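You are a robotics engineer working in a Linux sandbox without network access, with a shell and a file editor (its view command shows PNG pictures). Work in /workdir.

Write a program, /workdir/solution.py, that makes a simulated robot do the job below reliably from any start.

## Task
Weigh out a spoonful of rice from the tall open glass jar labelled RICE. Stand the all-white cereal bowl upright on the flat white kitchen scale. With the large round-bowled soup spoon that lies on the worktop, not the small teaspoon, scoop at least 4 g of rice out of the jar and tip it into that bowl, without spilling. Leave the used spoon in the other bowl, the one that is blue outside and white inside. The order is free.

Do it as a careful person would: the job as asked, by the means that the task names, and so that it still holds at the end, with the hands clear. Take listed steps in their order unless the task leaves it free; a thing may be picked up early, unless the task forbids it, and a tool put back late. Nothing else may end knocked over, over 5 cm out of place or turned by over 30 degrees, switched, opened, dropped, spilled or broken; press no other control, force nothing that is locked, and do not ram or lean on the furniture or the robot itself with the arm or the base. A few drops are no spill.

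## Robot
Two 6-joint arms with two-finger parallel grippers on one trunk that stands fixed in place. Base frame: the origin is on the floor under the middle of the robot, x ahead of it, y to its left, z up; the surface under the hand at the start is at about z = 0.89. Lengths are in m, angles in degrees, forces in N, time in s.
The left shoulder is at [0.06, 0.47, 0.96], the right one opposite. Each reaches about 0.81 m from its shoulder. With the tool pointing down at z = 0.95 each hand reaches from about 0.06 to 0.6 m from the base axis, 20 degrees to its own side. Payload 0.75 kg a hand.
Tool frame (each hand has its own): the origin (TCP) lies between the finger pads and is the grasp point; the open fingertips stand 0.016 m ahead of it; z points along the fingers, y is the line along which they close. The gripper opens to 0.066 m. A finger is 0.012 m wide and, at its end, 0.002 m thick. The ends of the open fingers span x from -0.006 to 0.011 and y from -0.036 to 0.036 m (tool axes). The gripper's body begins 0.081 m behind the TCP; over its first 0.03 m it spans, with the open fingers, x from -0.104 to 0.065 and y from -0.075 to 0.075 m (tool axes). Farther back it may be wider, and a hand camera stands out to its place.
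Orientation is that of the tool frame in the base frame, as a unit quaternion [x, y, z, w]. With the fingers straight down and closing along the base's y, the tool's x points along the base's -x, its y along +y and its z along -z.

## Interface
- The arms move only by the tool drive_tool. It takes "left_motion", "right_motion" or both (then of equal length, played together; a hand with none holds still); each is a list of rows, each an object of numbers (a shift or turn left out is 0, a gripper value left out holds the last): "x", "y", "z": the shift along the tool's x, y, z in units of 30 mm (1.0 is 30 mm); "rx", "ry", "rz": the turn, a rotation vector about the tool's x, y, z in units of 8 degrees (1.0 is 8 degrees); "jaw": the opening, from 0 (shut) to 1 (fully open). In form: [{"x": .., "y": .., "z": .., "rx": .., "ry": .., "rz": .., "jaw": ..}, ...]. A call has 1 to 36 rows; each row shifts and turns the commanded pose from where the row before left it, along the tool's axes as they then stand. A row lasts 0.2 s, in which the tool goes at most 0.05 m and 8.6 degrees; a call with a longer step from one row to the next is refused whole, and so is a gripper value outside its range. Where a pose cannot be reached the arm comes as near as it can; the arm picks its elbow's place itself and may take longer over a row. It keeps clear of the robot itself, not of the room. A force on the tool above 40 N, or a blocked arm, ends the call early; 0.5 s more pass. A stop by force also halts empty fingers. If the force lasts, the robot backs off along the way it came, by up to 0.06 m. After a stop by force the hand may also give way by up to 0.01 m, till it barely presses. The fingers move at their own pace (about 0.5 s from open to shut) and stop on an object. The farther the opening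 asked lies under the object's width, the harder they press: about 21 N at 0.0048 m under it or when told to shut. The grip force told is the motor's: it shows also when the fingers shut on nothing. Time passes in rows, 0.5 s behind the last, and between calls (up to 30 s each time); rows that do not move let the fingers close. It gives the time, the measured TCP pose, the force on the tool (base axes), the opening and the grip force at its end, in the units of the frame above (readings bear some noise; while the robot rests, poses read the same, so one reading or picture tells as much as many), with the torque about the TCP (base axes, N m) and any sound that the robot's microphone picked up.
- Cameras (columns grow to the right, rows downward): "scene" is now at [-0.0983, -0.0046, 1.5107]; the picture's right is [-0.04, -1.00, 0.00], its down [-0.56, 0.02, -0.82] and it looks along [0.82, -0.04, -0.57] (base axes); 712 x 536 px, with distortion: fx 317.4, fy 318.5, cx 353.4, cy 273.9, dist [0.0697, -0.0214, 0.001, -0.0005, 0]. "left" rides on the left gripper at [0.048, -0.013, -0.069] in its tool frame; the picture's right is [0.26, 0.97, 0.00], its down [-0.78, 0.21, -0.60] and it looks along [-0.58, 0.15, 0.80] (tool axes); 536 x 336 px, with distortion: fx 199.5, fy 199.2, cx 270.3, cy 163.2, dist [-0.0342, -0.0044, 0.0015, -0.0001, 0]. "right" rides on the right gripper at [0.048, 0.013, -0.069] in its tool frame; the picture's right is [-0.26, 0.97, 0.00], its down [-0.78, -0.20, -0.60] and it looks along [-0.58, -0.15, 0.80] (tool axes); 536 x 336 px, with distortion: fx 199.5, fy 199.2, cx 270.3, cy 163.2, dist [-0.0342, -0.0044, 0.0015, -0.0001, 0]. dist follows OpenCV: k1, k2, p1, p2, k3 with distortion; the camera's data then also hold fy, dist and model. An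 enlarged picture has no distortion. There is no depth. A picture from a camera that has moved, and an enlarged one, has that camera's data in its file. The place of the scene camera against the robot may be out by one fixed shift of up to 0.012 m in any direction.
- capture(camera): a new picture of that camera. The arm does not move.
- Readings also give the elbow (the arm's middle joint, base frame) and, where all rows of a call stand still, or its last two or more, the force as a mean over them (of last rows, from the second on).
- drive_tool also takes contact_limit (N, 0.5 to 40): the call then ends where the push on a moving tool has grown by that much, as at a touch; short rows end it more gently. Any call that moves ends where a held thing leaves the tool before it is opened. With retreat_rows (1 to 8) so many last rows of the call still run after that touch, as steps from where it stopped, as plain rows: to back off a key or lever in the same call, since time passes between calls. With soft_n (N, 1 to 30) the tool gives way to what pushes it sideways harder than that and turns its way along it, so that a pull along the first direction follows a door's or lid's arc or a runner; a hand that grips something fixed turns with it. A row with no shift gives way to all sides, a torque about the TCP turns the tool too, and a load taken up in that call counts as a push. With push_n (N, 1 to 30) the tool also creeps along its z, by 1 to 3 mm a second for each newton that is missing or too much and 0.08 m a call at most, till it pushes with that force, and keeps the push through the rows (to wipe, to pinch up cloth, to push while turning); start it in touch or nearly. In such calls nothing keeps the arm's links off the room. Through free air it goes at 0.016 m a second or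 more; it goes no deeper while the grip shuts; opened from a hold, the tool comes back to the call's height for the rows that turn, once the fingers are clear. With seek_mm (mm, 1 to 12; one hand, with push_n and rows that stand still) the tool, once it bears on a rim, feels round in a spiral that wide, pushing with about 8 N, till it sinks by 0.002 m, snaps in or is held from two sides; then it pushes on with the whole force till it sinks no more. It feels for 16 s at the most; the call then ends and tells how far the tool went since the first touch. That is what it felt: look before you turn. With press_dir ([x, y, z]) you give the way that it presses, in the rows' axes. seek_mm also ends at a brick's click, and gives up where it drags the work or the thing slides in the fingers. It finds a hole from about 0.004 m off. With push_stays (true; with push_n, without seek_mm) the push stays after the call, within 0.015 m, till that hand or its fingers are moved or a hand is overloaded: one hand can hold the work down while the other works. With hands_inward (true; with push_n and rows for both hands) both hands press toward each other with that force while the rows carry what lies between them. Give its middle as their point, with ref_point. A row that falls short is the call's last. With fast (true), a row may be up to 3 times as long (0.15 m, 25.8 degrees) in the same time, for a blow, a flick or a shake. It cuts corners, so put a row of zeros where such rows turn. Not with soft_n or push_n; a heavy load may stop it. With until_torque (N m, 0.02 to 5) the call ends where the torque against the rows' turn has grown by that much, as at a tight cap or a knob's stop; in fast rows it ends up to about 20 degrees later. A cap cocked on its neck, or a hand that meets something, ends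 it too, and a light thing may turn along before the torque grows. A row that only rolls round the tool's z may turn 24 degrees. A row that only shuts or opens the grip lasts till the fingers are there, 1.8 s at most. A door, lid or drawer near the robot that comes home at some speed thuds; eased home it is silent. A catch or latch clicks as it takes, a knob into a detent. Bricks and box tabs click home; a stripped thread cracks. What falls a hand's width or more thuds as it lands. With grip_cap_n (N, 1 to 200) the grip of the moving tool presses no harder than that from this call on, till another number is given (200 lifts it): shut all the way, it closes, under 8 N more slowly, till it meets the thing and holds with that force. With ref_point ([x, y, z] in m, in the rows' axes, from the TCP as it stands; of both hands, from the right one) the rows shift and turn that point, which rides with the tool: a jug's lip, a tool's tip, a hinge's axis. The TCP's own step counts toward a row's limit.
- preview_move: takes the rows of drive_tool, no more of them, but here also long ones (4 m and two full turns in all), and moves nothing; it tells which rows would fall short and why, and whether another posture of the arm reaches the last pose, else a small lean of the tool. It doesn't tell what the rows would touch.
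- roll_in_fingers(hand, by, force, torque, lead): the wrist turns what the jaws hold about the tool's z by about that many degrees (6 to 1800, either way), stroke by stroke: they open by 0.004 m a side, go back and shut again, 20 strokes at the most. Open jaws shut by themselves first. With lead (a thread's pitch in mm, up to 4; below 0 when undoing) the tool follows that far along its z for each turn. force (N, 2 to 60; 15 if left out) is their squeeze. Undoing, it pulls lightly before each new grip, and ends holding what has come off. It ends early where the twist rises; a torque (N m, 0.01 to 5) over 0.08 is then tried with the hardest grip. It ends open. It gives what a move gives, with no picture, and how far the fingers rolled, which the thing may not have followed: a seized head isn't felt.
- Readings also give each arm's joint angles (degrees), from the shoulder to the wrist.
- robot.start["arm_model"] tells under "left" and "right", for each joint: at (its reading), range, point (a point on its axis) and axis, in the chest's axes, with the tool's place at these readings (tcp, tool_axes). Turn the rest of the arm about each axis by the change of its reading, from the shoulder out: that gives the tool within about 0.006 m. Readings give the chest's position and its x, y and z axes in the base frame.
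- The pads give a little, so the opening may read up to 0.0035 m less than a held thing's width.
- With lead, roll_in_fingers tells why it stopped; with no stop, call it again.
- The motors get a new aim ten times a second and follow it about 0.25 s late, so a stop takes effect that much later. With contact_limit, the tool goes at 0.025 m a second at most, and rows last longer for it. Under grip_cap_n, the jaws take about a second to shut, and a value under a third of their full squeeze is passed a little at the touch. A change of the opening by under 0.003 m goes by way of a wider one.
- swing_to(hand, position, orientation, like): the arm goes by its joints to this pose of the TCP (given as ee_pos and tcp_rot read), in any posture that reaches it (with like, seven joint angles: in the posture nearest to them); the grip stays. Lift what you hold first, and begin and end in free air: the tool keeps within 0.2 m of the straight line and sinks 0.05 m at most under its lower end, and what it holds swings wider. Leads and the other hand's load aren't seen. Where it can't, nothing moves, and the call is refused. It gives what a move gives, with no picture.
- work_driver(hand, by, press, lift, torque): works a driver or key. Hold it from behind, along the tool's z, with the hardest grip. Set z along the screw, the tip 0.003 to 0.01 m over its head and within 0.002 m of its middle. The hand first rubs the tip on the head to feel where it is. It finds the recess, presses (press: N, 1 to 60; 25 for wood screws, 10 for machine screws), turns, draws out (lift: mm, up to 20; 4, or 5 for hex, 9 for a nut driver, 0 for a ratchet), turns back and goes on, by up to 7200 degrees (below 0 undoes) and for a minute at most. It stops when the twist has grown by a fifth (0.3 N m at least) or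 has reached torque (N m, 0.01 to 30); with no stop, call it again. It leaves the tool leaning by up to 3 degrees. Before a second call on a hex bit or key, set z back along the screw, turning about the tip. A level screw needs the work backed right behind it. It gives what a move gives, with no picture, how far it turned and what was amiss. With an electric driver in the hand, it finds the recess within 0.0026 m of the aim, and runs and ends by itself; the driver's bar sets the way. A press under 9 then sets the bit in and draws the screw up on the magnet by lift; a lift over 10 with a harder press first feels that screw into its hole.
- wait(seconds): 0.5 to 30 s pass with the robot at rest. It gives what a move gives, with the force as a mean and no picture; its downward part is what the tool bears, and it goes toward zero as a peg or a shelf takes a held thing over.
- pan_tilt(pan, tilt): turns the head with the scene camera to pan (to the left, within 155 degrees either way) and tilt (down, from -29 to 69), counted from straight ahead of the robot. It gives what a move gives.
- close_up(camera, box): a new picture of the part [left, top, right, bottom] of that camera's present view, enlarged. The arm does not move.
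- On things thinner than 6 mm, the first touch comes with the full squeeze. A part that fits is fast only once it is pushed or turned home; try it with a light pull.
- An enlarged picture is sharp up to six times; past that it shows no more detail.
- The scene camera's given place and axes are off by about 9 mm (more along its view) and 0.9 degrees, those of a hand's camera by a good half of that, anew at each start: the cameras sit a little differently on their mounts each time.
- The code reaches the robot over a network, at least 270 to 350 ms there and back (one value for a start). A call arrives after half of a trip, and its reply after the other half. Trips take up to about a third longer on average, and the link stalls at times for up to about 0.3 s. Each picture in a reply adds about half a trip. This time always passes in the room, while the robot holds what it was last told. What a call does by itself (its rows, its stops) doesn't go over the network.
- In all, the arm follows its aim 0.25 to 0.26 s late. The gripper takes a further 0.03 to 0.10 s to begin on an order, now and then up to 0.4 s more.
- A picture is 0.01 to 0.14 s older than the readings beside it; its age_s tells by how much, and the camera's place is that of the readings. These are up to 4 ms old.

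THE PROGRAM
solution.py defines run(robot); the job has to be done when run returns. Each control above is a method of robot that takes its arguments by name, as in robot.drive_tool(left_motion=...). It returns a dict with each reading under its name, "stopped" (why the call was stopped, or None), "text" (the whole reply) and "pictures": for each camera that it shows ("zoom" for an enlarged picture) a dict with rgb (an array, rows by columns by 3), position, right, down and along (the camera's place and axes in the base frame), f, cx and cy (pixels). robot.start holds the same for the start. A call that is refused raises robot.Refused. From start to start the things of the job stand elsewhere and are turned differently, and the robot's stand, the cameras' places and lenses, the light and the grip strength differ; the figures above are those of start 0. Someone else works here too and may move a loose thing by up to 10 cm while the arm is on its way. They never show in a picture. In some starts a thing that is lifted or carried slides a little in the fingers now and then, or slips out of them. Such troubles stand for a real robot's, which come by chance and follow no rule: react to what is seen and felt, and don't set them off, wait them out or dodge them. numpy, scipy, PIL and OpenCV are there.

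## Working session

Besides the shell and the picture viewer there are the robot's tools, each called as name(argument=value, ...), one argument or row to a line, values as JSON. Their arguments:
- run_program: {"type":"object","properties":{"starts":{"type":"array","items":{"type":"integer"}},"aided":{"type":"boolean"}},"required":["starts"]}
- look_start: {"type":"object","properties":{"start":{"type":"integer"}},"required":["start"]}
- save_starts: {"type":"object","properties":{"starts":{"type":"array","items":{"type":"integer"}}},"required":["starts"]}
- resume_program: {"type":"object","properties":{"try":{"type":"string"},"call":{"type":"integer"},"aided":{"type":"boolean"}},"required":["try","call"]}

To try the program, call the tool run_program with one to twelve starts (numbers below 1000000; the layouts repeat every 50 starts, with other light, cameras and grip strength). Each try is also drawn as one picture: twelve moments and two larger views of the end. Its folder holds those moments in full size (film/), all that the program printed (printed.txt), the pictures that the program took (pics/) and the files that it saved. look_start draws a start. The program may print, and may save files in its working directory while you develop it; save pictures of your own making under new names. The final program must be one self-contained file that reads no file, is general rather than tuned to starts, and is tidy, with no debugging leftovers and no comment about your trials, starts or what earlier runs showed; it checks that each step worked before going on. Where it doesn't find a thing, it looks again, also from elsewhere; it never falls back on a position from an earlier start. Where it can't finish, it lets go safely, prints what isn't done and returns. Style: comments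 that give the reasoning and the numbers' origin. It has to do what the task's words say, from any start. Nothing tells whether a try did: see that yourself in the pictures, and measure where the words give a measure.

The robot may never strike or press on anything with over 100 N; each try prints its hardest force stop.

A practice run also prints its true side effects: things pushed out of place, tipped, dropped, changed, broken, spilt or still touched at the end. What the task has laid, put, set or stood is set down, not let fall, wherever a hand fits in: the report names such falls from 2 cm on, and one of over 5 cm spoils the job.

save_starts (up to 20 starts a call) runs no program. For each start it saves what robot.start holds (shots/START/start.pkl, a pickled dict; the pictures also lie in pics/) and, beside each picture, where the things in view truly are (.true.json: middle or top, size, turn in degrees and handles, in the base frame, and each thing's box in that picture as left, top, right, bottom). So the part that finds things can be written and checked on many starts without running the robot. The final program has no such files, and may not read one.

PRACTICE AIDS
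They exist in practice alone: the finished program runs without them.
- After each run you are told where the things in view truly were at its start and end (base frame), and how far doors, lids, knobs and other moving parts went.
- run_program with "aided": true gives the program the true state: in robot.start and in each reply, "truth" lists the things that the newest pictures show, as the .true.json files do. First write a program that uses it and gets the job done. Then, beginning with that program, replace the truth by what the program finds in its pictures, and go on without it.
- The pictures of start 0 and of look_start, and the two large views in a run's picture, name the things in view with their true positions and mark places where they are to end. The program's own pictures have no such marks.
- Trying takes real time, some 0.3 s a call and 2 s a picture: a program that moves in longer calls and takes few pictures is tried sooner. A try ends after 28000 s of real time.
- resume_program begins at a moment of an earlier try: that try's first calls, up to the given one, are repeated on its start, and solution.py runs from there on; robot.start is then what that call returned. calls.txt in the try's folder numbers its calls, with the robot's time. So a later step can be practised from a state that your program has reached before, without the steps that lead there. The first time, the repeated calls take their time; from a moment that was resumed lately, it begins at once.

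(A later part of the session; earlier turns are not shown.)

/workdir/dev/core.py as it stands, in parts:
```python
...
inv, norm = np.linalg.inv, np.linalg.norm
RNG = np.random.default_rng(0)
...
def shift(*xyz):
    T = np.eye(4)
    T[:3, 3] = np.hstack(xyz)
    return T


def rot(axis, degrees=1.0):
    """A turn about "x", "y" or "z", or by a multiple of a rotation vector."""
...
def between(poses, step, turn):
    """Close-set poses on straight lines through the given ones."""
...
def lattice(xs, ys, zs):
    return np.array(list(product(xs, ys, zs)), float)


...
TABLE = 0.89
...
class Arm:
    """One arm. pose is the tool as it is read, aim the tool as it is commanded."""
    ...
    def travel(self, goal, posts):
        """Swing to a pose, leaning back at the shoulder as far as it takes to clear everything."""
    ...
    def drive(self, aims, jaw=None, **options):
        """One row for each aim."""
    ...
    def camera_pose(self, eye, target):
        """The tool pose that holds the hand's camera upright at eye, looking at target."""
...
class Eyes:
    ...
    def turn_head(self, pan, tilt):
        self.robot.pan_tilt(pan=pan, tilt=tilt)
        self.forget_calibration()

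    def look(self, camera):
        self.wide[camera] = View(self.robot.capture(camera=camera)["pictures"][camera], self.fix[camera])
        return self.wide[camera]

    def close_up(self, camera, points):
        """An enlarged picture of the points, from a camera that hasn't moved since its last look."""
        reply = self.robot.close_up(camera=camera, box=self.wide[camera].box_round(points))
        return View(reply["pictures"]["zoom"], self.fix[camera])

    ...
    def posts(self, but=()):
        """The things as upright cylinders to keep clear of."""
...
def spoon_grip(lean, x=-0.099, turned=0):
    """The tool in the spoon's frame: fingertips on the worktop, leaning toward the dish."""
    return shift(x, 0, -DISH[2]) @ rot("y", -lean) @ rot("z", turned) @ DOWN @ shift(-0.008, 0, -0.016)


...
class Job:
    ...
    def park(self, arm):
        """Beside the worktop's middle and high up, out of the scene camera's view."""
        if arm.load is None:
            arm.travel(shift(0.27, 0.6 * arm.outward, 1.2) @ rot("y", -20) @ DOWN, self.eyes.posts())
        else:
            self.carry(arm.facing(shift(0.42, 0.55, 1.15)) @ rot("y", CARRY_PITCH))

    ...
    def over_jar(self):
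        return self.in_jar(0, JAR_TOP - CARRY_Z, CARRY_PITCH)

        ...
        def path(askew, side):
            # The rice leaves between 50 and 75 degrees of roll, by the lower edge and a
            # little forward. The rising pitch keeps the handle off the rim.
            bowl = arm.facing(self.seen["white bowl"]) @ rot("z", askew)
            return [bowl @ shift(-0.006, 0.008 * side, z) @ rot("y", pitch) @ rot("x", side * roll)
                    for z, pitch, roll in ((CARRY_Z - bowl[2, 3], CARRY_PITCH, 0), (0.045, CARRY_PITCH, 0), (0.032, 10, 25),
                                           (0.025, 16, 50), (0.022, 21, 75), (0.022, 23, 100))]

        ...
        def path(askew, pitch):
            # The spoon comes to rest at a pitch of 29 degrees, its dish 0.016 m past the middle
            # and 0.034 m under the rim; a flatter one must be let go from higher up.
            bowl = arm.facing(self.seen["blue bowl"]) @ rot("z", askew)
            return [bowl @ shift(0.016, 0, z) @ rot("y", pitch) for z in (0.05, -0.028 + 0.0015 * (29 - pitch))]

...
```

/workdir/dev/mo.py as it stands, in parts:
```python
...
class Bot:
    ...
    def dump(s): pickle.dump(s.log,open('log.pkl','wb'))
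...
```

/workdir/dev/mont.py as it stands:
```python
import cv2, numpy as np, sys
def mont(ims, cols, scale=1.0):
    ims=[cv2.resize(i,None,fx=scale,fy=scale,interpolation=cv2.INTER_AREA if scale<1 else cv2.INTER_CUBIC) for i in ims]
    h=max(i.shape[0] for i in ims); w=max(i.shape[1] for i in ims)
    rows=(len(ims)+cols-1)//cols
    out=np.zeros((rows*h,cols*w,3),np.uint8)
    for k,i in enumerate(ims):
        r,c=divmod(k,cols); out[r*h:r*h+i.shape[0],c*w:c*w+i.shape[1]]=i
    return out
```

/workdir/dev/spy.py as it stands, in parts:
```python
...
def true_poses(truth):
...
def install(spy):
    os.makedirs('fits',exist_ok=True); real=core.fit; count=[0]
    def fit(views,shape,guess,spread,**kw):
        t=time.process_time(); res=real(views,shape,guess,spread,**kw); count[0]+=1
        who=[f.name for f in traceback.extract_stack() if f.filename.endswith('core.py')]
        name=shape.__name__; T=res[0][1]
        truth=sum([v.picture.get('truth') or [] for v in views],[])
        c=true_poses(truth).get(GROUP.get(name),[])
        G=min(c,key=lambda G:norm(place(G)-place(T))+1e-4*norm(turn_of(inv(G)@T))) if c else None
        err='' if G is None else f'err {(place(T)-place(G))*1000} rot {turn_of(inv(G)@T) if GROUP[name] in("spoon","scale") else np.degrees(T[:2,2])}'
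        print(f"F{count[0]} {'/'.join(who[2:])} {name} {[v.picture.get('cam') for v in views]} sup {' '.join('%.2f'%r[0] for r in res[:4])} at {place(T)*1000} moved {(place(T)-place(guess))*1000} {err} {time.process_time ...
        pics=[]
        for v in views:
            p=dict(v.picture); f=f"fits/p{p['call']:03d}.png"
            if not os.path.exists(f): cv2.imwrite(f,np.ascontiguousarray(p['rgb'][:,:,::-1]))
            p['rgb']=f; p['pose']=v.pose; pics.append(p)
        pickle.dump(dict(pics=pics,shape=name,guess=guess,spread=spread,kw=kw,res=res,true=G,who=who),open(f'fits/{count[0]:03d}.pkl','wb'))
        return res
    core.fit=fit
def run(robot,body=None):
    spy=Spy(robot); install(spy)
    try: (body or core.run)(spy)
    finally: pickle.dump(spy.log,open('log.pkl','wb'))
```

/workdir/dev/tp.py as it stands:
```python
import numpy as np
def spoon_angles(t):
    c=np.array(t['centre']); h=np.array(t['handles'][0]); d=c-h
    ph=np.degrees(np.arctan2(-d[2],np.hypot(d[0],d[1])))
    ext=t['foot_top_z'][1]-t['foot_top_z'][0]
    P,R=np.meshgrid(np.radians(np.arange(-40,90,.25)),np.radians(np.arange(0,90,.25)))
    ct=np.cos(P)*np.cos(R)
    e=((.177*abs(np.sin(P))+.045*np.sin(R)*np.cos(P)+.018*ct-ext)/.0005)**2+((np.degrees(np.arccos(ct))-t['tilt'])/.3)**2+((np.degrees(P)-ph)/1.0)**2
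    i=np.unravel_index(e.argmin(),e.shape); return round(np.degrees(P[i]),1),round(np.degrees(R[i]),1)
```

run_program(
  starts=[4,5],
  aided=true,
)

```text
start 4: the program ran to its end; ended at 246 s after 140 calls; force stops 0; side effects: none; picture: runs/017_start4/film.png
truly, at the start (base frame, m): cereal bowl middle [0.529, -0.287, 0.921], turned 93.0 degrees; kitchen scale pan top [0.428, -0.02, 0.908], turned -90.0 degrees; soup spoon middle [0.48, 0.35, 0.899], turned -90.0 degrees; rice jar middle [0.346, 0.192, 0.969], turned 175.0 degrees; cereal bowl middle [0.603, 0.221, 0.921], turned 86.0 degrees; kitchen scale tare button middle [0.324, -0.075, 0.909], slid to -0.0 (shut 0.0, open 0.002); kitchen scale middle [0.41, -0.02, 0.899], turned -90.0 degrees
truly, at the end (base frame, m): cereal bowl middle [0.419, -0.003, 0.939], turned 128.0 degrees; kitchen scale pan top [0.428, -0.02, 0.908], turned -90.0 degrees; soup spoon middle [0.48, 0.35, 0.899], turned -90.0 degrees; rice jar middle [0.346, 0.192, 0.969], turned 175.0 degrees; cereal bowl middle [0.603, 0.221, 0.921], turned 86.0 degrees; over-door hook middle [0.327, -0.778, 0.826], turned -90.0 degrees; tea towel loop middle [0.322, -0.778, 0.797], turned -90.0 degrees
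truly, parts that move: kitchen scale tare button slides from 0 (shut) to 2 (open) mm: -0 at the start, -0 to -0 on the way, -0 at the end
ke the spoon
  [122] t=219 survey/park/travel/swing right [ 270.5 -600.6 1196.8] q[-42. -26.  90.  13. 101. -38.] F[ 0.4  0.1 -0.3] gap 33.4  
  [123] t=220 survey/park/travel/swing left [ 270.6  601.3 1196.6] q[-42. -25.  90.  13. 101. -38.] F[ 0.3 -0.4  0.4] gap 65.9  
F73 survey/find/search scale_shape ['scene'] sup 0.66 0.44 0.37 0.34 at [423.8 -33.5 908. ] moved [-56.2 -33.5   0. ] err [ -4.2 -13.5   0. ] rot [ 0.   0.  -0.1] 1.5s
F74 survey/find/search scale_shape ['scene'] sup 0.86 0.86 0.86 0.86 at [411.2 -33.2 924.1] moved [-12.6   0.3  16.1] err [-16.8 -13.2  16.1] rot [-0.6  0.1 -0.2] 0.7s
F75 survey/find/search jar_shape ['scene'] sup 0.78 0.49 0.44 0.42 at [ 344.5  186.2 1032.5] moved [-135.5  186.2    0. ] err [-1.5 -5.8  0. ] rot [0. 0.] 1.1s
F76 survey/find/search jar_shape ['scene'] sup 0.83 0.83 0.82 0.82 at [ 321.7  176.9 1054.8] moved [-22.8  -9.3  22.3] err [-24.3 -15.1  22.3] rot [1. 2.] 0.7s
F77 survey/find/search bowl_shape ['scene'] sup 0.90 0.82 0.40 0.36 at [436.2 -15.2 951. ] moved [-43.8 -15.2   0. ] err [ 17.2 -12.2 -18. ] rot [0. 0.] 0.9s
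F78 survey/find/search bowl_shape ['scene'] sup 0.81 0.81 0.81 0.81 at [587.2 207.4 960. ] moved [-12.9  -5.7   9. ] err [-15.8 -13.6   9. ] rot [0.9 0.7] 0.6s
F79 survey/find_white_bowl/find/search bowl_shape ['scene'] sup 0.90 0.83 0.39 0.37 at [435.7 -14.9 951. ] moved [-44.3 -14.9   0. ] err [ 16.7 -11.9 -18. ] rot [0. 0.] 1.0s
F80 survey/find_white_bowl/find/search bowl_shape ['scene'] sup 0.89 0.88 0.88 0.87 at [406.2 -15.5 981. ] moved [-29.5  -0.6  30. ] err [-12.8 -12.5  12. ] rot [0.8 0.8] 0.6s
F81 weigh/read_scale display_shape ['scene'] sup 0.95 0.94 0.94 0.93 at [412.2 -32.7 923.1] moved [-13.5   1.5  15.1] err [-15.8 -12.7  15.1] rot [0.  0.  0.1] 0.5s
F82 weigh/read_scale display_shape ['scene'] sup 0.94 0.94 0.94 0.94 at [412.4 -33.1 922.8] moved [-13.3   1.   14.8] err [-15.6 -13.1  14.8] rot [ 0.   0.  -0.1] 0.4s
F83 weigh/read_scale display_shape ['scene'] sup 0.94 0.94 0.94 0.94 at [412.1 -33.  923.2] moved [-13.6   1.2  15.2] err [-15.9 -13.   15.2] rot [0. 0. 0.] 0.5s
F84 take_spoon/find/search spoon_shape ['scene'] sup 0.74 0.71 0.67 0.56 at [ 535.3 -610.   903.5] moved [  55.3 -610.     0. ] err [  55.3 -896.     0. ] rot [  -0.    -0.  -167.7] 2.8s
F85 take_spoon/find/search spoon_shape ['scene'] sup 0.62 0.62 0.62 0.61 at [ 539.6 -608.   904.4] moved [4.4 1.9 0.9] err [  59.6 -894.     0.9] rot [  -2.3   -3.  -166.8] 0.7s
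Setback: there is no room to take the spoon

start 5: the program ran to its end; ended at 228 s after 141 calls; force stops 0; side effects: none; picture: runs/017_start5/film.png
truly, at the start (base frame, m): cereal bowl middle [0.533, -0.367, 0.921], turned -118.0 degrees; kitchen scale pan top [0.428, -0.07, 0.908], turned -90.0 degrees; soup spoon middle [0.493, 0.301, 0.899], turned -22.0 degrees; rice jar middle [0.352, 0.153, 0.969], turned -107.0 degrees; cereal bowl middle [0.56, 0.17, 0.921], turned -90.0 degrees; kitchen scale tare button middle [0.324, -0.125, 0.909], slid to -0.0 (shut 0.0, open 0.002); kitchen scale middle [0.41, -0.07, 0.899], turned -90.0 degrees
truly, at the end (base frame, m): cereal bowl middle [0.436, -0.07, 0.939], turned -85.0 degrees; soup spoon middle [0.493, 0.301, 0.899], turned -22.0 degrees; rice jar middle [0.352, 0.153, 0.969], turned -107.0 degrees; cereal bowl middle [0.56, 0.17, 0.921], turned -90.0 degrees; over-door hook middle [0.327, -0.828, 0.826], turned -90.0 degrees
truly, parts that move: kitchen scale tare button slides from 0 (shut) to 2 (open) mm: -0 at the start, -0 to -0 on the way, -0 at the end
72 take_spoon/find/search spoon_shape ['scene'] sup 0.60 0.60 0.60 0.60 at [ 534.2 -642.1  878.5] moved [ 26.2 -24.8 -25. ] err [ -18.1 -919.1  -25. ] rot [ -0.4   1.5 123.4] 0.4s
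Setback: there is no room to take the spoon
  [123] t=203 survey/park/travel/swing right [ 270.5 -600.8 1196.6] q[-43. -26.  90.  14. 101. -38.] F[ 0.2  0.1 -0.2] gap 33.4  
  [124] t=204 survey/park/travel/swing left [ 271.   600.9 1197. ] q[-42. -26.  90.  13. 101. -38.] F[ 0.   0.3 -0.2] gap 66.0  
F73 survey/find/search scale_shape ['scene'] sup 0.66 0.35 0.32 0.32 at [419.9 -75.8 908. ] moved [-60.1 -75.8   0. ]  1.2s
F74 survey/find/search scale_shape ['scene'] sup 0.86 0.86 0.86 0.85 at [426.6 -78.9 897.1] moved [  6.7  -3.1 -10.9]  0.5s
F75 survey/find/search jar_shape ['scene'] sup 0.77 0.54 0.47 0.47 at [ 344.1  142.2 1032.5] moved [-135.9  142.2    0. ] err [ -7.9 -10.8   0. ] rot [0. 0.] 0.9s
F76 survey/find/search jar_shape ['scene'] sup 0.91 0.91 0.91 0.81 at [ 346.   141.8 1030.3] moved [ 1.9 -0.3 -2.2] err [ -6.  -11.2  -2.2] rot [0.6 0.8] 0.7s
F77 survey/find/search bowl_shape ['scene'] sup 0.87 0.84 0.36 0.35 at [442.3 -79.3 951. ] moved [-37.7 -79.3   0. ] err [  6.3  -9.3 -18. ] rot [0. 0.] 0.8s
F78 survey/find/search bowl_shape ['scene'] sup 0.90 0.90 0.90 0.90 at [561.  158.5 942.4] moved [10.2  1.3 -8.6] err [  1.  -11.5  -8.6] rot [ 1.3 -0.6] 0.6s
F79 survey/find_white_bowl/find/search bowl_shape ['scene'] sup 0.88 0.84 0.36 0.35 at [442.3 -78.9 951. ] moved [-37.7 -78.9   0. ] err [  6.3  -8.9 -18. ] rot [0. 0.] 1.0s
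F80 survey/find_white_bowl/find/search bowl_shape ['scene'] sup 0.88 0.88 0.87 0.84 at [436.6 -79.9 956.1] moved [-5.7 -1.   5.1] err [  0.6  -9.9 -12.9] rot [ 0.6 -0.8] 0.6s
F81 weigh/read_scale display_shape ['scene'] sup 0.95 0.95 0.95 0.95 at [427.6 -80.3 896.3] moved [ 10.7  -2.8 -11.7]  0.5s
F82 weigh/read_scale display_shape ['scene'] sup 0.95 0.95 0.95 0.95 at [427.4 -80.2 896.6] moved [ 10.5  -2.7 -11.4]  0.5s
F83 weigh/read_scale display_shape ['scene'] sup 0.95 0.95 0.95 0.95 at [428.  -80.5 895.9] moved [ 11.1  -3.  -12.1]  0.5s
F84 take_spoon/find/search spoon_shape ['scene'] sup 0.71 0.71 0.61 0.60 at [ 508.1 -616.8  903.5] moved [  28.1 -616.8    0. ] err [ -44.2 -893.9    0. ] rot [  0.    0.  123.1] 3.1s
F85 take_spoon/find/search spoon_shape ['scene'] sup 0.61 0.61 0.61 0.61 at [ 531.6 -640.3  881. ] moved [ 23.5 -23.5 -22.5] err [ -20.7 -917.3  -22.5] rot [ -1.5   2.1 122.4] 0.6s
Setback: there is no room to take the spoon
```

```bash
cd /workdir; grep -v "find/search" runs/017_start4/printed.txt | head -62 | cut -c1-200 | sed -n 3,62p; grep -v "find/search" runs/017_start5/printed.txt | sed -n 3,26p | cut -c1-200; python3 dev/fv.py 17 "[84,85,81]" 3 600 x
```

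```text
  [12] t=23 stand_bowl_on_scale/set_jaw/drive right [ 271.9 -602.1 1195.1] q[-42. -25.  90.  14. 101. -38.] F[ 2.9 -2.1  2.3] gap 66.2  
  [13] t=25 stand_bowl_on_scale/travel/swing right [ 450.1 -340.1 1028.5] q[ 18.  -1.  99.   0.  64. -90.] F[ 2.8 -0.3  7.1] gap 66.2  
F9 stand_bowl_on_scale/steer bowl_shape ['right'] sup 0.67 0.67 0.65 0.49 at [ 524.  -280.4  945.8] moved [-10.2  30.5  -5.2] err [-5.   6.6 -5.2] rot [-0. -0.] 0.7s
  [15] t=29 stand_bowl_on_scale/reach/glide/drive right [ 453.9 -304.4  975.2] q[ 24.   4. 104.  -2.  55. -84.] F[ 2.9 -0.6  7.2] gap 46.1  
F10 stand_bowl_on_scale/steer bowl_shape ['right'] sup 0.68 at [ 525.  -282.3  946.2] moved [ 0.9 -1.9  0.3] err [-4.   4.7 -4.8] rot [-1.6  0.7] 0.6s
  [17] t=32 stand_bowl_on_scale/reach/glide/drive right [ 468.5 -301.8  936.6] q[ 24.   8. 106.  -4.  47. -83.] F[3.1 1.2 6. ] gap 46.1  
  [18] t=34 stand_bowl_on_scale/grip/set_jaw/drive right [ 468.5 -301.8  935.1] q[ 24.   8. 106.  -4.  46. -83.] F[2.2 1.9 7. ] gap 10.4  
  [19] t=36 stand_bowl_on_scale/reach/glide/drive right [ 465.1 -303.5  960.6] q[ 24.   8. 101.  -4.  55. -83.] F[ -0.9  -0.2 -13. ] gap 10.4  
  [20] t=38 stand_bowl_on_scale/reach/glide/drive right [ 468.5 -301.2  985.4] q[ 24.   6. 100.  -4.  56. -84.] F[ -0.5   0.3 -13.1] gap 10.4  
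  [21] t=42 stand_bowl_on_scale/reach/glide/drive right [ 379.2  -54.6 1003.8] q[ 53.  20.  76.  -3.  64. -89.] F[-12.1 -17.2  -8.3] gap 10.4  
  [22] t=43 stand_bowl_on_scale/reach/glide/drive right [380.  -52.  990.3] q[ 52.  22.  75.   0.  65. -91.] F[-8.1 -8.8 -3.1] gap 10.4  
F11 stand_bowl_on_scale/search scale_shape ['scene'] sup 0.60 0.33 0.31 0.30 at [423.7 -32.7 908. ] moved [-56.3 -32.7   0. ] err [ -4.3 -12.7   0. ] rot [0.  0.  0.3] 2.1s
F12 stand_bowl_on_scale/search scale_shape ['scene'] sup 0.79 0.79 0.79 0.79 at [410.4 -33.5 923.1] moved [-13.2  -0.7  15.1] err [-17.6 -13.5  15.1] rot [-1.2  1.2 -0.4] 0.7s
F13 stand_bowl_on_scale/steer bowl_shape ['right'] sup 0.60 0.51 0.51 0.51 at [ 417.    -3.1 1002.9] moved [1.3 0.7 2.8] err [-5.  -0.1 -3.1] rot [1.4 0.4] 1.2s
  [26] t=51 stand_bowl_on_scale/reach/glide/drive right [380.6 -53.  979.4] q[ 53.  22.  77.  -1.  63. -90.] F[ 7.9 10.8  2.7] gap 10.4  
  [27] t=52 stand_bowl_on_scale/reach/glide/drive right [377.3 -54.7 956. ] q[ 53.  22.  82.  -1.  58. -89.] F[12.3 15.1  0.6] gap 10.4  
  [28] t=53 stand_bowl_on_scale/reach/glide/drive right [377.  -54.8 955.7] q[ 53.  22.  82.  -2.  58. -89.] F[ 7.4  8.7 -6.4] gap 10.4  
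  [29] t=54 stand_bowl_on_scale/reach/glide/drive right [375.5 -54.8 958.3] q[ 53.  22.  82.  -1.  58. -90.] F[ -1.    0.  -12.3] gap 10.4  
  [30] t=57 stand_bowl_on_scale/press_down/drive right [377.4 -52.8 954.2] q[ 53.  22.  83.  -1.  56. -90.] F[ 9.3 13.   1.4] gap 10.4  
  [31] t=60 stand_bowl_on_scale/press_down/drive right [377.8 -52.4 950.7] q[ 53.  21.  84.  -1.  54. -90.] F[ 8.2 10.9  5.4] gap 10.4  
  [32] t=63 stand_bowl_on_scale/press_down/drive right [378.2 -52.  950.2] q[ 53.  21.  85.  -1.  53. -90.] F[ 8.6 12.1  8.6] gap 10.4  
  [33] t=65 stand_bowl_on_scale/release/set_jaw/drive right [377.9 -53.4 946.9] q[ 53.  21.  85.  -1.  52. -90.] F[7.2 8.  4.2] gap 33.4  
  [34] t=67 stand_bowl_on_scale/glide/drive right [363.5 -71.2 997. ] q[ 53.  15.  84.  -1.  61. -90.] F[ 0.1 -1.8 -8.8] gap 33.4  
  [35] t=70 stand_bowl_on_scale/park/travel/swing right [ 273.9 -603.5 1195.7] q[-43. -25.  90.  14. 101. -39.] F[ 8.3 -5.6 10.4] gap 33.4  
F16 weigh/read_scale display_shape ['scene'] sup 0.94 0.94 0.94 0.94 at [410.8 -32.6 925. ] moved [-13.3   1.8  17. ] err [-17.2 -12.6  17. ] rot [0.  0.  0.1] 0.5s
F17 weigh/read_scale display_shape ['scene'] sup 0.94 0.94 0.94 0.94 at [411.  -32.4 924.5] moved [-13.    2.   16.5] err [-17.  -12.4  16.5] rot [0.  0.  0.3] 0.5s
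F18 weigh/read_scale display_shape ['scene'] sup 0.94 0.94 0.94 0.94 at [411.9 -32.7 923.4] moved [-12.1   1.6  15.4] err [-16.1 -12.7  15.4] rot [0.  0.  0.1] 0.5s
Setback: there is no room to take the spoon
  [46] t=90 survey/park/travel/swing right [ 272.1 -602.2 1194.8] q[-42. -25.  90.  14. 101. -38.] F[ 2.7 -2.8  3.3] gap 33.4  
  [47] t=91 survey/park/travel/swing left [ 270.7  601.5 1196.1] q[-42. -25.  90.  13. 101. -38.] F[ 0.8  1.  -0.1] gap 65.9  
F29 weigh/read_scale display_shape ['scene'] sup 0.94 0.94 0.94 0.47 at [412.6 -33.  922.5] moved [-13.4   1.2  14.5] err [-15.4 -13.   14.5] rot [0. 0. 0.] 0.5s
F30 weigh/read_scale display_shape ['scene'] sup 0.94 0.94 0.94 0.94 at [412.4 -32.8 922.8] moved [-13.5   1.3  14.8] err [-15.6 -12.8  14.8] rot [0.  0.  0.1] 0.5s
F31 weigh/read_scale display_shape ['scene'] sup 0.94 0.94 0.94 0.47 at [412.2 -32.7 923.1] moved [-13.7   1.4  15.1] err [-15.8 -12.7  15.1] rot [0.  0.  0.2] 0.7s
Setback: there is no room to take the spoon
  [65] t=123 survey/park/travel/swing right [ 271.1 -601.3 1195.8] q[-42. -25.  90.  13. 101. -38.] F[ 0.4 -2.1  0.3] gap 33.4  
  [66] t=124 survey/park/travel/swing left [ 270.8  601.4 1196.4] q[-42. -25.  90.  13. 101. -38.] F[-0.3 -0.1  0.8] gap 65.9  
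F42 weigh/read_scale display_shape ['scene'] sup 0.95 0.95 0.94 0.94 at [411.9 -32.6 923.4] moved [-13.4   1.4  15.4] err [-16.1 -12.6  15.4] rot [0.  0.  0.2] 0.5s
F43 weigh/read_scale display_shape ['scene'] sup 0.94 0.94 0.94 0.94 at [412.  -32.8 923.3] moved [-13.3   1.3  15.3] err [-16.  -12.8  15.3] rot [0.  0.  0.1] 0.4s
F44 weigh/read_scale display_shape ['scene'] sup 0.94 0.94 0.94 0.94 at [411.6 -32.8 923.8] moved [-13.7   1.3  15.8] err [-16.4 -12.8  15.8] rot [0. 0. 0.] 0.5s
Setback: there is no room to take the spoon
  [84] t=154 survey/park/travel/swing right [ 270.7 -600.9 1196.3] q[-42. -25.  90.  13. 101. -38.] F[ 0.2 -0.6 -0.2] gap 33.4  
  [85] t=155 survey/park/travel/swing left [ 270.7  601.3 1196.5] q[-42. -25.  90.  13. 101. -38.] F[0.4 0.2 0.7] gap 65.9  
F55 weigh/read_scale display_shape ['scene'] sup 0.94 0.94 0.94 0.94 at [411.6 -32.7 923.8] moved [-14.    1.4  15.8] err [-16.4 -12.7  15.8] rot [0.  0.  0.2] 0.5s
F56 weigh/read_scale display_shape ['scene'] sup 0.95 0.95 0.95 0.94 at [412.1 -33.  923.2] moved [-13.6   1.   15.2] err [-15.9 -13.   15.2] rot [ 0.  0. -0.] 0.5s
F57 weigh/read_scale display_shape ['scene'] sup 0.94 0.94 0.94 0.94 at [411.9 -32.9 923.5] moved [-13.8   1.1  15.5] err [-16.1 -12.9  15.5] rot [0. 0. 0.] 0.5s
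Setback: there is no room to take the spoon
  [103] t=186 survey/park/travel/swing right [ 270.6 -600.7 1196.7] q[-42. -26.  90.  13. 101. -38.] F[ 0.9 -0.4  0. ] gap 33.4  
  [104] t=187 survey/park/travel/swing left [ 270.6  601.3 1196.6] q[-42. -25.  90.  13. 101. -38.] F[ 0.4  0.2 -0.4] gap 65.9  
F68 weigh/read_scale display_shape ['scene'] sup 0.95 0.95 0.95 0.95 at [412.1 -32.9 923.2] moved [-13.3   1.4  15.2] err [-15.9 -12.9  15.2] rot [0.  0.  0.1] 0.4s
F69 weigh/read_scale display_shape ['scene'] sup 0.94 0.94 0.94 0.94 at [411.5 -32.7 924. ] moved [-13.9   1.5  16. ] err [-16.5 -12.7  16. ] rot [0.  0.  0.1] 0.5s
F70 weigh/read_scale display_shape ['scene'] sup 0.95 0.95 0.94 0.94 at [411.7 -32.8 923.7] moved [-13.7   1.5  15.7] err [-16.3 -12.8  15.7] rot [0.  0.  0.1] 0.4s
Setback: there is no room to take the spoon
  [122] t=219 survey/park/travel/swing right [ 270.5 -600.6 1196.8] q[-42. -26.  90.  13. 101. -38.] F[ 0.4  0.1 -0.3] gap 33.4  
  [123] t=220 survey/park/travel/swing left [ 270.6  601.3 1196.6] q[-42. -25.  90.  13. 101. -38.] F[ 0.3 -0.4  0.4] gap 65.9  
F81 weigh/read_scale display_shape ['scene'] sup 0.95 0.94 0.94 0.93 at [412.2 -32.7 923.1] moved [-13.5   1.5  15.1] err [-15.8 -12.7  15.1] rot [0.  0.  0.1] 0.5s
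F82 weigh/read_scale display_shape ['scene'] sup 0.94 0.94 0.94 0.94 at [412.4 -33.1 922.8] moved [-13.3   1.   14.8] err [-15.6 -13.1  14.8] rot [ 0.   0.  -0.1] 0.4s
F83 weigh/read_scale display_shape ['scene'] sup 0.94 0.94 0.94 0.94 at [412.1 -33.  923.2] moved [-13.6   1.2  15.2] err [-15.9 -13.   15.2] rot [0. 0. 0.] 0.5s
Setback: there is no room to take the spoon
  [12] t=22 stand_bowl_on_scale/set_jaw/drive right [ 272.8 -602.  1194.7] q[-42. -25.  90.  13. 101. -38.] F[ 3.1 -3.7  4.2] gap 66.2  
  [13] t=24 stand_bowl_on_scale/travel/swing right [ 425.7 -389.4 1029. ] q[ 12.  -8. 107.  -0.  64. -90.] F[ 0.3 -1.   5.2] gap 66.2  
F9 stand_bowl_on_scale/steer bowl_shape ['right'] sup 0.68 0.67 0.63 0.63 at [ 531.1 -367.7  952.1] moved [17.9  0.9  1.1] err [-1.9 -0.7  1.1] rot [1.1 0.3] 0.8s
  [15] t=27 stand_bowl_on_scale/reach/glide/drive right [ 457.2 -382.6  978. ] q[ 12.   1. 106.   0.  57. -91.] F[-12.4  -2.1  -1.9] gap 46.1  
  [16] t=28 stand_bowl_on_scale/reach/glide/drive right [ 460.2 -382.3  979.2] q[ 12.   1. 106.   0.  56. -90.] F[-9.4 -1.6 -1.9] gap 46.1  
  [17] t=29 stand_bowl_on_scale/reach/glide/drive right [ 460.8 -383.   981.6] q[ 12.   1. 106.   0.  57. -90.] F[-5.2  0.5 -4.5] gap 46.1  
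F10 stand_bowl_on_scale/steer bowl_shape ['right'] sup 0.62 0.62 at [ 530.5 -368.7  953.3] moved [-0.6 -1.   1.3] err [-2.5 -1.7  2.3] rot [-0.3  0.4] 0.5s
  [19] t=32 stand_bowl_on_scale/reach/glide/drive right [ 472.8 -382.8  957. ] q[ 12.   3. 108.   0.  49. -91.] F[0.3 0.  6.8] gap 46.1  
  [20] t=34 stand_bowl_on_scale/reach/glide/drive right [ 471.6 -383.8  943.7] q[ 12.   5. 109.  -0.  48. -91.] F[-0.9 -1.9  5. ] gap 46.1  
  [21] t=36 stand_bowl_on_scale/grip/set_jaw/drive right [ 470.7 -383.7  941.1] q[ 12.   5. 109.  -0.  48. -91.] F[ 0.6 -1.5  6.3] gap 9.5  
  [22] t=38 stand_bowl_on_scale/reach/glide/drive right [ 468.5 -384.6  970.5] q[ 12.   4. 104.  -1.  57. -91.] F[  2.6   1.  -10.7] gap 9.8  
  [23] t=39 stand_bowl_on_scale/reach/glide/drive right [ 472.4 -382.6  992.8] q[ 12.   2. 102.  -0.  58. -91.] F[  3.2   1.1 -12. ] gap 9.8  
  [24] t=43 stand_bowl_on_scale/reach/glide/drive right [ 393.8 -126.4 1008.5] q[ 47.  12.  87.  -2.  63. -89.] F[-9.3 -9.7 -5. ] gap 9.8  
  [25] t=45 stand_bowl_on_scale/reach/glide/drive right [ 392.8 -120.4  998.2] q[ 46.  13.  87.  -0.  62. -90.] F[-2.8 -0.5  2.6] gap 9.8  
F11 stand_bowl_on_scale/search scale_shape ['scene'] sup 0.62 0.37 0.36 0.32 at [419.7 -76.8 908. ] moved [-60.3 -76.8   0. ] err [-8.3 -6.8  0. ] rot [ 0.  0. -1.] 2.1s
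F12 stand_bowl_on_scale/search scale_shape ['scene'] sup 0.83 0.83 0.83 0.83 at [426.8 -79.1 895.8] moved [  7.1  -2.3 -12.2] err [ -1.2  -9.1 -12.2] rot [ 0.7  0.7 -0.8] 0.9s
F13 stand_bowl_on_scale/steer bowl_shape ['right'] sup 0.58 0.53 0.52 0.44 at [ 434.8  -76.6 1011.3] moved [ 1.  -2.   0.3] err [-1.2 -6.6  3.3] rot [-2.2 -1.6] 1.2s
  [29] t=52 stand_bowl_on_scale/reach/glide/drive right [ 388.3 -122.8  992.1] q[ 46.  14.  86.   0.  65. -90.] F[-12.5 -11.8  -6.8] gap 9.8  
  [30] t=54 stand_bowl_on_scale/reach/glide/drive right [ 391.1 -120.8  978.2] q[ 46.  15.  88.   0.  62. -90.] F[-0.4  0.8  3.4] gap 9.8  
  [31] t=55 stand_bowl_on_scale/reach/glide/drive right [ 391.5 -122.1  972.5] q[ 46.  15.  88.   0.  61. -90.] F[0.9 0.9 3.6] gap 9.8  
  [32] t=58 stand_bowl_on_scale/press_down/drive right [ 391.8 -121.7  961.9] q[ 46.  16.  90.   0.  59. -90.] F[0.7 0.  3.5] gap 9.8  
  [33] t=60 stand_bowl_on_scale/press_down/drive right [ 392.7 -120.9  960.3] q[ 46.  16.  90.   0.  58. -90.] F[1.3 0.5 8.3] gap 9.8  
  [34] t=63 stand_bowl_on_scale/release/set_jaw/drive right [ 392.6 -121.   960.1] q[ 46.  16.  90.   0.  58. -90.] F[5.2 3.8 1.9] gap 33.4  
  [35] t=65 stand_bowl_on_scale/glide/drive right [ 378.8 -135.4 1004.1] q[ 46.  12.  87.   0.  68. -90.] F[ 2.8  1.  -7.6] gap 33.4  
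```

View /workdir/out/a.png

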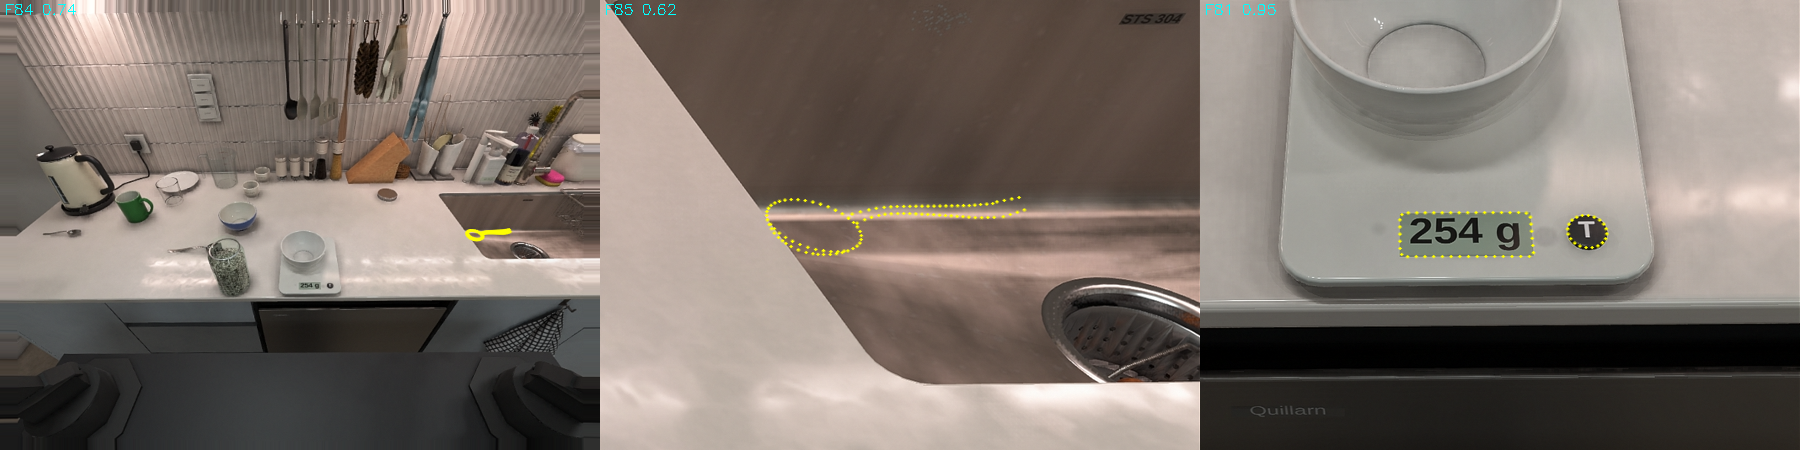

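```bash
cd /workdir; python3 - <<'EOF'
s=open('dev/spy.py').read()
s=s.replace('''    core.fit=fit
''','''    core.fit=fit
    chk=core.Arm.check
    def check(arm,reply):
        spy.log[-1]['aim']=arm.aim.copy(); spy.log[-1]['side']=arm.side; return chk(arm,reply)
    core.Arm.check=check
''')
open('dev/spy.py','w').write(s)
EOF
cat > solution.py <<'EOF'
import sys; sys.path.insert(0,'/workdir/dev')
import spy, core, pickle
from core import *
def body(robot):
    job=Job(robot); L,R,E=job.left,job.right,job.eyes; out={}
    job.park(R); job.park(L); E.turn_head(0,42)
    def keep(name,v):
        p=dict(v.picture); cv2.imwrite(name+'.png',np.ascontiguousarray(p['rgb'][:,:,::-1])); p['rgb']=name+'.png'; out[name]=p
    keep('wide',E.look('scene')); tp=spy.true_poses(robot.truth)
    keep('half',E.close_up('scene',lattice((.25,.7),(0.05,.58),(TABLE,))))
    for n,T in zip(('scale','jar'),(tp['scale'][0],tp['jar'][0])): E.seen[n]=T
    L.travel(L.camera_pose((.36,.48,1.2),(.46,.28,TABLE)),E.posts())
    keep('hand',E.look('left'))
    keep('handzoom',E.close_up('left',lattice((.3,.6),(0.15,.48),(TABLE,))))
    hold=inv(spoon_grip(46))
    L.travel(shift(0,0,.04)@job.over_jar()@inv(hold),E.posts())
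    P=L.aim
    for k in range(7):
        d=RNG.uniform(-1,1,6)*(.03,.03,.02,15,15,15)
        G=shift(d[:3])@P@rot(d[3:]); L.drive(between([L.aim,G],.01,4)[1:])
    pickle.dump(out,open('out.pkl','wb'))
def run(robot): spy.run(robot,body)
EOF
```

```text
(no output)
```

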